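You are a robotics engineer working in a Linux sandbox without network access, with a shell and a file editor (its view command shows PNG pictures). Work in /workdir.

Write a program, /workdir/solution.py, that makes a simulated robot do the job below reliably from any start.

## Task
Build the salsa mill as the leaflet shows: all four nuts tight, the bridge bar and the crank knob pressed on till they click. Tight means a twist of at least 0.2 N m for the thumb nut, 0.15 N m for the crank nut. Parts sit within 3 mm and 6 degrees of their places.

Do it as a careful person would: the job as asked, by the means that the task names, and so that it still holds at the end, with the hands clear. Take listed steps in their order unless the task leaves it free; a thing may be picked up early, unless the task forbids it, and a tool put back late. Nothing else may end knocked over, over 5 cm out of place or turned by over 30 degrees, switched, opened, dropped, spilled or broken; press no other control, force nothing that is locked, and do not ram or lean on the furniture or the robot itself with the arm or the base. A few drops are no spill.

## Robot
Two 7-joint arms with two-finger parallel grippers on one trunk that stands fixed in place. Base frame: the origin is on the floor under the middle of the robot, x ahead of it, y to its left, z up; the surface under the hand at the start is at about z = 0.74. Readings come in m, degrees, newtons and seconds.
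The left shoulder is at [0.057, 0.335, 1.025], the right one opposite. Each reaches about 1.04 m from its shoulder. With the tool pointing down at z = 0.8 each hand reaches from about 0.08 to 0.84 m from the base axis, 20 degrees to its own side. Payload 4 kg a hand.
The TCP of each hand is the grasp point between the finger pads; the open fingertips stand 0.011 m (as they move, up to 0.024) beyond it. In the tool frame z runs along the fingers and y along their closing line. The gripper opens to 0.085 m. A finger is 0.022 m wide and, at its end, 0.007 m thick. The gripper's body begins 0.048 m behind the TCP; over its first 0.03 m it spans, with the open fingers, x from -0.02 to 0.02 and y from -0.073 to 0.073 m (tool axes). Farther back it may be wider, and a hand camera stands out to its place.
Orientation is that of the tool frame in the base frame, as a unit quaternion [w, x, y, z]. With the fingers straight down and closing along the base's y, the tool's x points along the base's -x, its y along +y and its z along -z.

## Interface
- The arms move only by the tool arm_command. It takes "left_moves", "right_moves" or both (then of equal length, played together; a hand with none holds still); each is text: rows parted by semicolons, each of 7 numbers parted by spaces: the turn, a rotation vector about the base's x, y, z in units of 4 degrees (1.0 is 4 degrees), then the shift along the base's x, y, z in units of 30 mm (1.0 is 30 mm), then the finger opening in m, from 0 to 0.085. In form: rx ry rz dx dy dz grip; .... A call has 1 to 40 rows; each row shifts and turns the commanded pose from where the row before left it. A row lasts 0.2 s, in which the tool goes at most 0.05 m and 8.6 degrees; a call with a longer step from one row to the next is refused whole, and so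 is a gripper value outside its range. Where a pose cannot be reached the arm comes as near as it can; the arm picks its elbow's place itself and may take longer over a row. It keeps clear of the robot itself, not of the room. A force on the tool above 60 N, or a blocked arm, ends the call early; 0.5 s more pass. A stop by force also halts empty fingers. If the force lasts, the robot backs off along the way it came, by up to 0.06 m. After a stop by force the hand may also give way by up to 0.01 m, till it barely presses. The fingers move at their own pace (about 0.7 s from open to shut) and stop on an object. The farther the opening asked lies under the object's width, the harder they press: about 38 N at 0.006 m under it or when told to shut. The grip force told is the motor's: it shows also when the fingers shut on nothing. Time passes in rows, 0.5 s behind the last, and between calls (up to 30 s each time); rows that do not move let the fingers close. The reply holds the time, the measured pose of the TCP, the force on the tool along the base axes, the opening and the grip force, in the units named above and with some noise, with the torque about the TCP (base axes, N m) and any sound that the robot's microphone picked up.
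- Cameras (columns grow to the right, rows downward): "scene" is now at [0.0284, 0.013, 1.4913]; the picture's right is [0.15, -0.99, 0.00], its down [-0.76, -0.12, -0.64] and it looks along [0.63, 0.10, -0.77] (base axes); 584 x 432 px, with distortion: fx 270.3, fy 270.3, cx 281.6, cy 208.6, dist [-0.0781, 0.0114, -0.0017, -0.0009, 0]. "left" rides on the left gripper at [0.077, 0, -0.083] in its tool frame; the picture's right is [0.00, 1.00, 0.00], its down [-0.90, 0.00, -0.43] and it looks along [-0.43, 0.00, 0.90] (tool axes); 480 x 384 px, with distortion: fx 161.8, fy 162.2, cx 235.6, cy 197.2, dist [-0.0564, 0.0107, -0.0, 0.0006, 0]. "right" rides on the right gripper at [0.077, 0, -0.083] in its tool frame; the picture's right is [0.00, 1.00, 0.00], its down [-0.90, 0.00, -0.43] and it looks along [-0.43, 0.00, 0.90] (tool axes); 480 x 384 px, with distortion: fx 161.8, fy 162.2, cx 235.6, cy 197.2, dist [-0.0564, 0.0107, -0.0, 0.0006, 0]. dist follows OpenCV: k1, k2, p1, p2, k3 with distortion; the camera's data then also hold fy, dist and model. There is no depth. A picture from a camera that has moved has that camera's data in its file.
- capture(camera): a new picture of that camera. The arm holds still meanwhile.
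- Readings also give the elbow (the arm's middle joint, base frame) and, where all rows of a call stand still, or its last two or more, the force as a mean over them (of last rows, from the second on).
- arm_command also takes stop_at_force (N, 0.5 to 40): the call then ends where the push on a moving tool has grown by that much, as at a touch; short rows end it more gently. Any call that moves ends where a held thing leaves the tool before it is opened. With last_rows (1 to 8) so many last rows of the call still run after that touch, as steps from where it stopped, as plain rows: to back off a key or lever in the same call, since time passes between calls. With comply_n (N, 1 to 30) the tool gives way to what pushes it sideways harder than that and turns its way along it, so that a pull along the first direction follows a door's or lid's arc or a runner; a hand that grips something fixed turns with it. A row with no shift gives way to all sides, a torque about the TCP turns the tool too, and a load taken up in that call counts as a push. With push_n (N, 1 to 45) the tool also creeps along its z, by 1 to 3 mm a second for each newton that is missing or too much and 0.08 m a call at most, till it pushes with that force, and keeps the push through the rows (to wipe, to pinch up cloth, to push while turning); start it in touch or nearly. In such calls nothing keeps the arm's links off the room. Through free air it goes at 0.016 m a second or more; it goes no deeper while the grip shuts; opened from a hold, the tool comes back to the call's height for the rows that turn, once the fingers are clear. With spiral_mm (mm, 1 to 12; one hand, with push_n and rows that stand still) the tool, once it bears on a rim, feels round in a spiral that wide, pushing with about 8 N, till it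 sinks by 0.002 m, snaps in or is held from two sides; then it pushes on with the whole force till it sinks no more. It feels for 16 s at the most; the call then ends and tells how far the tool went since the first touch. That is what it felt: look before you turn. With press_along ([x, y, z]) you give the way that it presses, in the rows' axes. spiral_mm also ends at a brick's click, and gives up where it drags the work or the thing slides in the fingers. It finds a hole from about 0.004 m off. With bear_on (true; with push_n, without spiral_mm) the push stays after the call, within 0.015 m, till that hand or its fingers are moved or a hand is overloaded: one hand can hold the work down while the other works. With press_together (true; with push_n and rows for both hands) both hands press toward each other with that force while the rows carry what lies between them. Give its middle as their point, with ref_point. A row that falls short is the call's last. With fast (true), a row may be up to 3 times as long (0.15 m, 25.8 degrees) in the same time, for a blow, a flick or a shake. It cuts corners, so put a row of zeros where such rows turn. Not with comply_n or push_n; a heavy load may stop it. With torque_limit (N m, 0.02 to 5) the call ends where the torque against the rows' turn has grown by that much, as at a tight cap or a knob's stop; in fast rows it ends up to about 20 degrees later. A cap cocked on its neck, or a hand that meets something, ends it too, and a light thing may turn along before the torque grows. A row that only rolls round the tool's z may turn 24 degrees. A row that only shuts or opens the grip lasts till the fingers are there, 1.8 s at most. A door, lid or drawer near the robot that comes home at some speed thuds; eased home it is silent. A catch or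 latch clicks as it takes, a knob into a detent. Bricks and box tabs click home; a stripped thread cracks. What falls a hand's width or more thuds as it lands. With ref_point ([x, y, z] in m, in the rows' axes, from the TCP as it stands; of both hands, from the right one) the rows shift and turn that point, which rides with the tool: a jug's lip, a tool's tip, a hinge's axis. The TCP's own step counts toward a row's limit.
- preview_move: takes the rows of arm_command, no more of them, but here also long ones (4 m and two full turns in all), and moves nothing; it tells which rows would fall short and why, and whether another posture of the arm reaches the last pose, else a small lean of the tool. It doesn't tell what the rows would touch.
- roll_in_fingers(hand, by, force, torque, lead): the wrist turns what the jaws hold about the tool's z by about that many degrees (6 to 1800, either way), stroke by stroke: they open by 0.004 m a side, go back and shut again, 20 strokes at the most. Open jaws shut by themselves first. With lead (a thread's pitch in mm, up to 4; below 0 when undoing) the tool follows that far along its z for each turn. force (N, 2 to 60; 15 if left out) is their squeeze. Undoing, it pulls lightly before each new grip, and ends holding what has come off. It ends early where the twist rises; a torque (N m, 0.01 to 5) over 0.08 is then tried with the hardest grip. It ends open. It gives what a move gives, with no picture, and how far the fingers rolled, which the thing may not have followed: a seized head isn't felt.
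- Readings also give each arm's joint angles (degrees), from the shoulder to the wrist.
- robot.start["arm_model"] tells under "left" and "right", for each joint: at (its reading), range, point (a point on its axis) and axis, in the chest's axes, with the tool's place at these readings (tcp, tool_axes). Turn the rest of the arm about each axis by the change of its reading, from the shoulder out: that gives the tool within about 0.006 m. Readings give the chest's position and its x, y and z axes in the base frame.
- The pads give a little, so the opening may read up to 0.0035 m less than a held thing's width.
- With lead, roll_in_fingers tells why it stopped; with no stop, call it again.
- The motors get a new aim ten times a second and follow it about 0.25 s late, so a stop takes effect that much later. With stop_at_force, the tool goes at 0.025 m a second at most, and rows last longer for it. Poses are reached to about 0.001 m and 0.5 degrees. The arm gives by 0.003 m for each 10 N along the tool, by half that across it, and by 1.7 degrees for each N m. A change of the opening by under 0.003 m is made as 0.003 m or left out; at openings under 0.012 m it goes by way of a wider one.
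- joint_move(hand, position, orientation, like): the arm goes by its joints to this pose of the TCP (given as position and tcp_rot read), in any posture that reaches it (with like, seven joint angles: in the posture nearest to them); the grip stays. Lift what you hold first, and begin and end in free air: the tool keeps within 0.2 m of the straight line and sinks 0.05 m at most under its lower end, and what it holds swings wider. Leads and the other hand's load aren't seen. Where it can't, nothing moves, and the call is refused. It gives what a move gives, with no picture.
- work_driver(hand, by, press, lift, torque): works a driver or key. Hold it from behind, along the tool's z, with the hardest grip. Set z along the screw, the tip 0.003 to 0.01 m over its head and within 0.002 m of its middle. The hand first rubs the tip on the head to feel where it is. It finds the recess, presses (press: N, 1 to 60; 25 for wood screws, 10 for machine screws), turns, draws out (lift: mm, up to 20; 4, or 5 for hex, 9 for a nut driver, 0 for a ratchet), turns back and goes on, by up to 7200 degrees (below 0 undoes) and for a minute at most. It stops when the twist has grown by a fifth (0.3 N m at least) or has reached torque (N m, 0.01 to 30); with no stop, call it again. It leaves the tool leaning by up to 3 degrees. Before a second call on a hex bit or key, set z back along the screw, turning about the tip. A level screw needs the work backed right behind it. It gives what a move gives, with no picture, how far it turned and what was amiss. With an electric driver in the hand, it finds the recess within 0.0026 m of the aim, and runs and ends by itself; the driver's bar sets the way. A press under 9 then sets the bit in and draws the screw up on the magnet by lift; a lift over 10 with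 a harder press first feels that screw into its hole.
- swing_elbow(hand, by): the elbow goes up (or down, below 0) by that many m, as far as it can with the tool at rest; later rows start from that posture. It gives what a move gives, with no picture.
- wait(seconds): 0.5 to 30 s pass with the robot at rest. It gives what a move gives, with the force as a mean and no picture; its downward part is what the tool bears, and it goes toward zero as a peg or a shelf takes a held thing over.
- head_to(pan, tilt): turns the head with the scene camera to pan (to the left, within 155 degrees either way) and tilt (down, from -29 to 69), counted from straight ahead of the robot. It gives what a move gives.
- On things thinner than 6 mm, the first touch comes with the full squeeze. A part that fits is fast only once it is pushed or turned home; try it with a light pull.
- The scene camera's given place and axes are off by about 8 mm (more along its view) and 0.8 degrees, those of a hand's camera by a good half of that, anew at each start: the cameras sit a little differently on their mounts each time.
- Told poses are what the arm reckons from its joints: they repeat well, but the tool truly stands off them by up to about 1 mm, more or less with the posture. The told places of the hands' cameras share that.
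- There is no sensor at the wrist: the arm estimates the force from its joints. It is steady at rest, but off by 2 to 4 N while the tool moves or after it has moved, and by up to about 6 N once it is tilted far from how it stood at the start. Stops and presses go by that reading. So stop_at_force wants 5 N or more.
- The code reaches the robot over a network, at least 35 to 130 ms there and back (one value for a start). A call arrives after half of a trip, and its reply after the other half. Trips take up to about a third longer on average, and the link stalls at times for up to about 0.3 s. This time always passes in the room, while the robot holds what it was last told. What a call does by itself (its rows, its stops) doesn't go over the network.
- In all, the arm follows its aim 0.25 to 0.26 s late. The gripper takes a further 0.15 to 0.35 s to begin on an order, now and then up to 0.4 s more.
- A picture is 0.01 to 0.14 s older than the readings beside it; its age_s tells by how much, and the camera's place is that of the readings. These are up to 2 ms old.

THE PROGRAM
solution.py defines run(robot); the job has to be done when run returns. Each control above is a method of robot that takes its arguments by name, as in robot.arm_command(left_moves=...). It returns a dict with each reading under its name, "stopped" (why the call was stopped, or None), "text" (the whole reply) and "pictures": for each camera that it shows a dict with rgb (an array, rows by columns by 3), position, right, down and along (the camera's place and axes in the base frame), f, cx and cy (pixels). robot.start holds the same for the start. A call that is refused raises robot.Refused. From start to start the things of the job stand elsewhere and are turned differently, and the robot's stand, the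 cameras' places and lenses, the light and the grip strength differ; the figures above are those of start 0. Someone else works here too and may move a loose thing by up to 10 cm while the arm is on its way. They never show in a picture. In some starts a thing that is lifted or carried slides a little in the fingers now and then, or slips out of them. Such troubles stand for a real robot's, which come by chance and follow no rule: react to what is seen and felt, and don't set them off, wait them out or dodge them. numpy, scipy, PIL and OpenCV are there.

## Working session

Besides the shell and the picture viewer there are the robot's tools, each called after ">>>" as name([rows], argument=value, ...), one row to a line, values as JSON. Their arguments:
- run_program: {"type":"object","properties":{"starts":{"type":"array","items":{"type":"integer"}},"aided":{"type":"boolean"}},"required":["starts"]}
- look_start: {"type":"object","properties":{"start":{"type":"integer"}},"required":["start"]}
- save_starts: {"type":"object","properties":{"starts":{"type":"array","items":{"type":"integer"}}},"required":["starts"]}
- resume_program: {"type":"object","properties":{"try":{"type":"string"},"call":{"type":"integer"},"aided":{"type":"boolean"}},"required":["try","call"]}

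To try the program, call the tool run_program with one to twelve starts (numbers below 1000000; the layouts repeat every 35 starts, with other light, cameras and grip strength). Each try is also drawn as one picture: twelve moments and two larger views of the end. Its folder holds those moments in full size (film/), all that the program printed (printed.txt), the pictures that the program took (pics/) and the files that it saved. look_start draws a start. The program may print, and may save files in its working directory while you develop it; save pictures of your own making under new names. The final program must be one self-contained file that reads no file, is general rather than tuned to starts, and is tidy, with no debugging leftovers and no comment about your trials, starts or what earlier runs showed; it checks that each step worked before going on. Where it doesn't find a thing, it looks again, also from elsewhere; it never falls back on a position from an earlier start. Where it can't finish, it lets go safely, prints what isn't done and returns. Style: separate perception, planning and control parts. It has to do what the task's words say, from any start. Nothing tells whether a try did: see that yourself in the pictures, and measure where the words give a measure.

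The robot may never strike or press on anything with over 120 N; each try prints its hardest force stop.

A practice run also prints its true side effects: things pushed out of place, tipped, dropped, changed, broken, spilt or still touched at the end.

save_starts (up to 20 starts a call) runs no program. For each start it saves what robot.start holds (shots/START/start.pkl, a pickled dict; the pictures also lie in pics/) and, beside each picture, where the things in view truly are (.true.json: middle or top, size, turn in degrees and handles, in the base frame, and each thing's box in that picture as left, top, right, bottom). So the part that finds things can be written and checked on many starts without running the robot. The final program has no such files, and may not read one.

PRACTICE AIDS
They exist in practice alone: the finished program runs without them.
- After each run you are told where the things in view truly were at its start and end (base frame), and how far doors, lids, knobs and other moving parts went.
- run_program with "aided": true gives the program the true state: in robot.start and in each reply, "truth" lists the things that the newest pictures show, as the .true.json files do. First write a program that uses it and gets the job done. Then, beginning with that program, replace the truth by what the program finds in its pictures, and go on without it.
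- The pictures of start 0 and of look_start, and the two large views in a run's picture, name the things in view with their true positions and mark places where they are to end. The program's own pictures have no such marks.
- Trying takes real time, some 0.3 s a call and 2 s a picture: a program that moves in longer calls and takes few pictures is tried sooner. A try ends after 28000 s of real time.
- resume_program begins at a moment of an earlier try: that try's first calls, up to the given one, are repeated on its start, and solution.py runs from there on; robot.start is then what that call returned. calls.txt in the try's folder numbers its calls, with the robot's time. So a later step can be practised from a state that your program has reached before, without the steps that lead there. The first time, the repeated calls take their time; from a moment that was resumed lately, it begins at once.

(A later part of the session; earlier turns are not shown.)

```bash
cd /workdir; sed -n 2290,2440p solution.py; sed -n 2590,2689p solution.py
```

```text
    def carry_out(self, plans):
        """Makes the first of these moves that the robot itself finds to be within its reach."""
        for plan in itertools.islice(plans, 12):
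            self.use(plan.arm)
            if plan.arm.can_follow(plan.key_poses()):
                self.pick(plan)
                self.set_down(plan.arm, plan.seat)
                self.planner.put_aside += [] if plan.seat.host else [plan.thing]
                return
            self.planner.failed.append(plan)
        raise Setback("no grasp is within reach")

    def empty_hands(self):
        """Puts whatever the hands hold on free ground."""
        for arm in self.arms:
            if arm.load:
                self.set_down(arm, self.planner.seat_for_load(arm))

    def find_mill(self, arm=None):
        if not self.scene.find_mill(self.look_at(self.scene.base.pose.p + UP * 0.04, 0.14, 3, arm)):
            raise Setback("the base is not to be seen")

    def look_over(self, part, distance=0.08, **choices):
        """Takes a fresh look at a part of the mill; returns the views."""
        for _ in range(2):
            views = self.look_at(part.pose.apply(UP * part.kind.shape.cloud[:, 2].max()), distance, **choices)
            if self.scene.follow_seat(part, views):
                return views
            self.find_mill(choices.get("arm"))
        raise Setback(f"the {part.kind.name} is not to be seen on the mill")

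    # ---- work on the mill ----

    def drag(self, base, shift):
        """Slides the base over the table by the rod that leads the way."""
        seat = Seat(None, [base.pose.shifted(shift)])
        ways = self.planner.transfers(base, seat)
        plan = next((way for way in ways if base.pose.R @ way.grasp.pinched @ unit(shift) > 0.035), None)
        if plan is None:
            raise Setback("no rod of the base is within reach")
        self.use(plan.arm)
        self.take_hold(plan)
        rod, goal = plan.grasp.pinched, dragged(base.pose, plan.grasp.pinched, shift)
        if plan.arm.feel(plan.arm.pose.shifted(goal.apply(rod) - base.pose.apply(rod)), force=25):
            self.scene.shift(base, goal)
        self.withdraw(plan.arm, 0.03)

    def upright_hand(self, point, opening, own, arms=None, yaws=None):
        """Brings a hand upright over a point; returns its arm and the pose that has its fingertips there."""
        for _, arm, tool in self.planner.upright_tools(point, opening, own, arms, yaws)[:6]:
            self.use(arm)
            if arm.can_follow([backed_off(tool), tool]):
                self.travel(arm, backed_off(tool), opening)
                return arm, tool
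        raise Setback(f"no hand can reach the {own.kind.name} from above")

    def press(self, thing, spot):
        """Presses on a spot of a thing with the shut fingertips, ever harder till it clicks."""
        arm, tool = self.upright_hand(thing.pose.apply(np.array(spot) * MM), 0, thing)
        clicks = self.link.clicks
        arm.feel(tool.raised(0.015))
        unloaded = arm.force[2]
        arm.feel(tool.raised(-6 * MM), force=10, step=3 * MM)
        for _ in range(20):
            if self.link.clicks > clicks or arm.force[2] - unloaded > MOST_PRESS or arm.pose.p[2] < tool.p[2] - 0.01:
                break
            arm.move(arm.pose.raised(-1.5 * MM))
        thing.clicked = self.link.clicks > clicks
        arm.move(arm.pose.raised(0.05), step=0.015)

    def swing_crank(self, crank, yaw):
        """Turns the crank some way toward a yaw by closing the fingers loosely round its knob, or its bare pin."""
        handle = self.scene.carried_by(crank)[-1]
        height, width = (34, 29) if handle.kind is KNOB else (20, 9)
        goal = upright(crank.pose.p, crank.pose.yaw + np.clip(wrap(yaw - crank.pose.yaw), -12, 12))
        point = goal.apply(np.array([64, 0, height]) * MM)
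        arm, tool = self.upright_hand(point, 0.07, handle, yaws=(goal.yaw, goal.yaw + 180))
        self.close_in(arm, tool)
        arm.grip(width * MM)
        self.scene.shift(crank, crank.pose.turned(turn(UP, goal.yaw - crank.pose.yaw)))
        self.withdraw(arm, 0.05)

    def draw(self, bar, crank, shift):
        """Takes the bar by the half that the crank leaves free and moves it a little way sideways."""
        point = bar.pose.p - heading(bar.pose.yaw) * np.copysign(0.04, bar.pose.R[:, 0] @ crank.pose.R[:, 0])
        arm, tool = self.upright_hand(point + UP * 2.5 * MM, 0.036, bar, yaws=(bar.pose.yaw, bar.pose.yaw + 180))
        self.close_in(arm, tool)
        arm.grip(0)
        arm.feel(arm.pose.shifted(shift), force=10)
        self.scene.shift(bar.host, bar.host.pose.shifted(shift))
        self.withdraw(arm, 0.036)

    @contextlib.contextmanager
    def at_nut(self, nut, level, crank):
        """Has a hand open round a nut that goes down to a level; the other hand keeps a crank under it from turning.

        Yields the nut's arm with its pose, and the other arm.
        """
        holder, hold = self.planner.crank_holds(crank.pose)[0][1:] if crank else (None, None)
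        loosely = 0.029 if any(knob.host for knob in self.scene.of(KNOB)) else 0.01
        point = np.r_[nut.pose.p[:2], level + 7 * MM]
        arm, tool = self.upright_hand(point, NUT_OPENING, nut, holder and [self.other(holder)])
        if not self.scene.follow_seat(nut.host, [arm.look()]):
            self.look_over(nut, arm=arm)
            raise Setback("the mill has moved")
        tool = tool.shifted((nut.pose.p - point) * [1, 1, 0])
        try:
            if holder:
                self.travel(holder, backed_off(hold, 0.05), loosely + 0.025)
                self.close_in(holder, hold)
                holder.grip(loosely)
            self.close_in(arm, tool)
            yield arm, tool, holder
        finally:
            self.withdraw(arm, NUT_OPENING)
            if holder and holder.is_at(hold, 0.03, 20):
                self.withdraw(holder, loosely + 0.025)

    def gauge_crank(self, crank):
        """Looks under the crank from both sides; returns how far it is turned against the square of its shaft."""
        sides = crank.pose.yaw + np.array([75, 90, 105, 255, 270, 285])
        return self.scene.skew(crank, self.look_over(crank.host, 0.05, yaws=sides))

    def nip_bearing(self, arm, holder, swing):
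        """Has the holder swing the crank on its square, and turns the nut till it stands firm; tells whether it does.

        The hand bears on the nut meanwhile, so that friction keeps the shaft from turning against the crank. It
        bears more lightly where the fingers slide down the nut, and gives up if that does not help.
        """
        tool, forces, stops = arm.pose, [20, 13, 9], 0
        wound_back = tool.turned(turn(UP, 65))
        for stroke in range(10):
            arm.move(wound_back.raised(0.02))
            self.close_in(arm, wound_back)
            arm.grip(0)
            arm.roll_bearing(0, forces[0], bear_on=True)
            if swing and stroke == 0:
                holder.move(holder.pose.turned(turn(UP, swing), arm.pose.p))
            ran_freely = arm.roll_bearing(-130, forces[0], torque_limit=CRANK_THREAD.firm)
            slid = tool.p[2] - arm.pose.p[2] > 3.5 * MM
            stops = 0 if ran_freely or slid or turn_between(arm.pose, wound_back) > 40 else stops + 1
            forces = forces[1:] if slid else forces
            arm.grip(NUT_OPENING)
            arm.move(arm.pose.raised(0.04))  # in one row: a push leaves the arm's aim lower than the hand
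            if stops == 2 or not forces:
                break
        arm.move(tool.raised(0.02))
        self.close_in(arm, tool)
        return stops == 2


        def attempt():
            self.hands.look_over(crank)
            self.point_crank(crank, 25)
            with self.hands.at_nut(nut, nut.host.pose.p[2] + CRANK_THREAD.seated, crank) as (arm, tool, holder):
                return (self.hands.nip_bearing(arm, holder, next(swings, 0))
                        or self.hands.screw_down(arm, tool, CRANK_THREAD, firmly=True))
        self.persist("tighten the crank nut", attempt, 5)

    def point_crank(self, crank, within):
        """Swings the crank till it points along the ring, as on the leaflet, to within an angle."""
        ring = self.scene.of(RING)[0]
        for _ in range(16):
            if abs(wrap(crank.pose.yaw - ring.pose.yaw)) < within:
                break
            self.hands.swing_crank(crank, ring.pose.yaw)
            self.hands.look_over(crank)

    def true_crank(self, crank, nut):
        """Slackens the crank nut and tightens it anew while the crank sits askew on its square."""
        def slacken():
            with self.hands.at_nut(nut, nut.pose.p[2], crank) as (arm, _, _):
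                return arm.twist(-250, CRANK_THREAD.pitch, 1)

        def skew():
            return self.persist("see how the crank sits", lambda: self.hands.gauge_crank(crank), 3)

        for _ in range(2):
            if abs(skew()) < 4.8:
                break
            self.persist("slacken the crank nut", slacken, 4)
            self.nip_up(nut, crank, skew())

    def click_on(self, kind, seat, spots):
        thing, spots = self.install(kind, seat), itertools.cycle(spots)

        def attempt():
            if not thing.clicked:
                self.hands.press(thing, next(spots))
            return thing.clicked
        self.persist(f"press the {kind.name} on till it clicks", attempt, 4)
        return thing

    def straighten(self, ring, bar, crank):
        """Takes up the play: sets the hopper in the middle and the crank along the ring, as on the leaflet."""
        leeway = (1 + 0.15 * i for i in itertools.count())

        def attempt():
            stray, slack = self.scene.stray(bar.host, self.hands.look_over(crank)), next(leeway)
            if norm(stray) > 1.4 * MM * slack:
                self.hands.draw(bar, crank, -stray)
            elif abs(wrap(crank.pose.yaw - ring.pose.yaw)) > 2 * slack:
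                self.hands.swing_crank(crank, ring.pose.yaw)
            else:
                return True
            return False
        self.persist("set the hopper and the crank straight", attempt, 8)

    def build(self):
        self.persist("find the base", self.take_stock, 2)
        base = self.persist("bring the base within reach", self.bring_base_near, 16)
        self.install(BOWL, seat_on(base, 20, 4, 3))
        for rod in RODS:
            self.install(LEG, seat_on(base, 20, 128, 40, rod))
        ring = self.install(RING, seat_on(base, 120, 28, 15, yaws=self.planner.ring_yaws(base)))
        for rod in RODS:
            self.screw_on(self.install(THUMB_NUT, seat_on(base, 135.5, 12.5, 8, rod)), THUMB_THREAD)
        hopper = self.install(HOPPER, seat_on(ring, -12, 20, 2.5, yaws=(0, 180)))
        sieve = self.install(SIEVE, seat_on(hopper, 4, 16, 8))
        along = hopper.pose.yaw - sieve.pose.yaw
        rotor = self.install(ROTOR, seat_on(sieve, 3, 23, 15, yaws=(along, along + 180)))
        self.install(SPRING, seat_on(rotor, 30, 56, 30))
        bar = self.click_on(BAR, seat_on(hopper, 60, 33, 3, yaws=(0, 180)), [(30, 0, 8), (-30, 0, 8)])
        ahead = 180 * round(wrap(ring.pose.yaw - rotor.pose.yaw) / 180)
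        crank = self.install(CRANK, seat_on(rotor, 66, 20, 4, yaws=[ahead]))
        nut = self.install(CRANK_NUT, seat_on(rotor, 82, 5, 3.5))
        self.screw_on(nut, CRANK_THREAD, crank)
        self.true_crank(crank, nut)
        self.click_on(KNOB, seat_on(crank, 8, 24, 14, (64, 0)), [(0, 0, 44)])
        self.nip_up(nut, crank)  # the press on the knob may have settled the crank under its nut
        self.straighten(ring, bar, crank)

    def clear_away(self):
        """Puts down what the hands hold and takes them well clear of the work."""
        for step in (self.hands.empty_hands, *(functools.partial(self.hands.park, arm) for arm in self.hands.arms)):
            try:
                step()
            except Setback as setback:
                print(f"While clearing away: {setback}.")


def run(robot):
    job = Job(robot)
    try:
        job.build()
        print("The salsa mill is built.")
    except GiveUp as step:
        print(f"Not done: could not {step}; the leaflet's later steps are left undone.")
    finally:
        job.clear_away()
```

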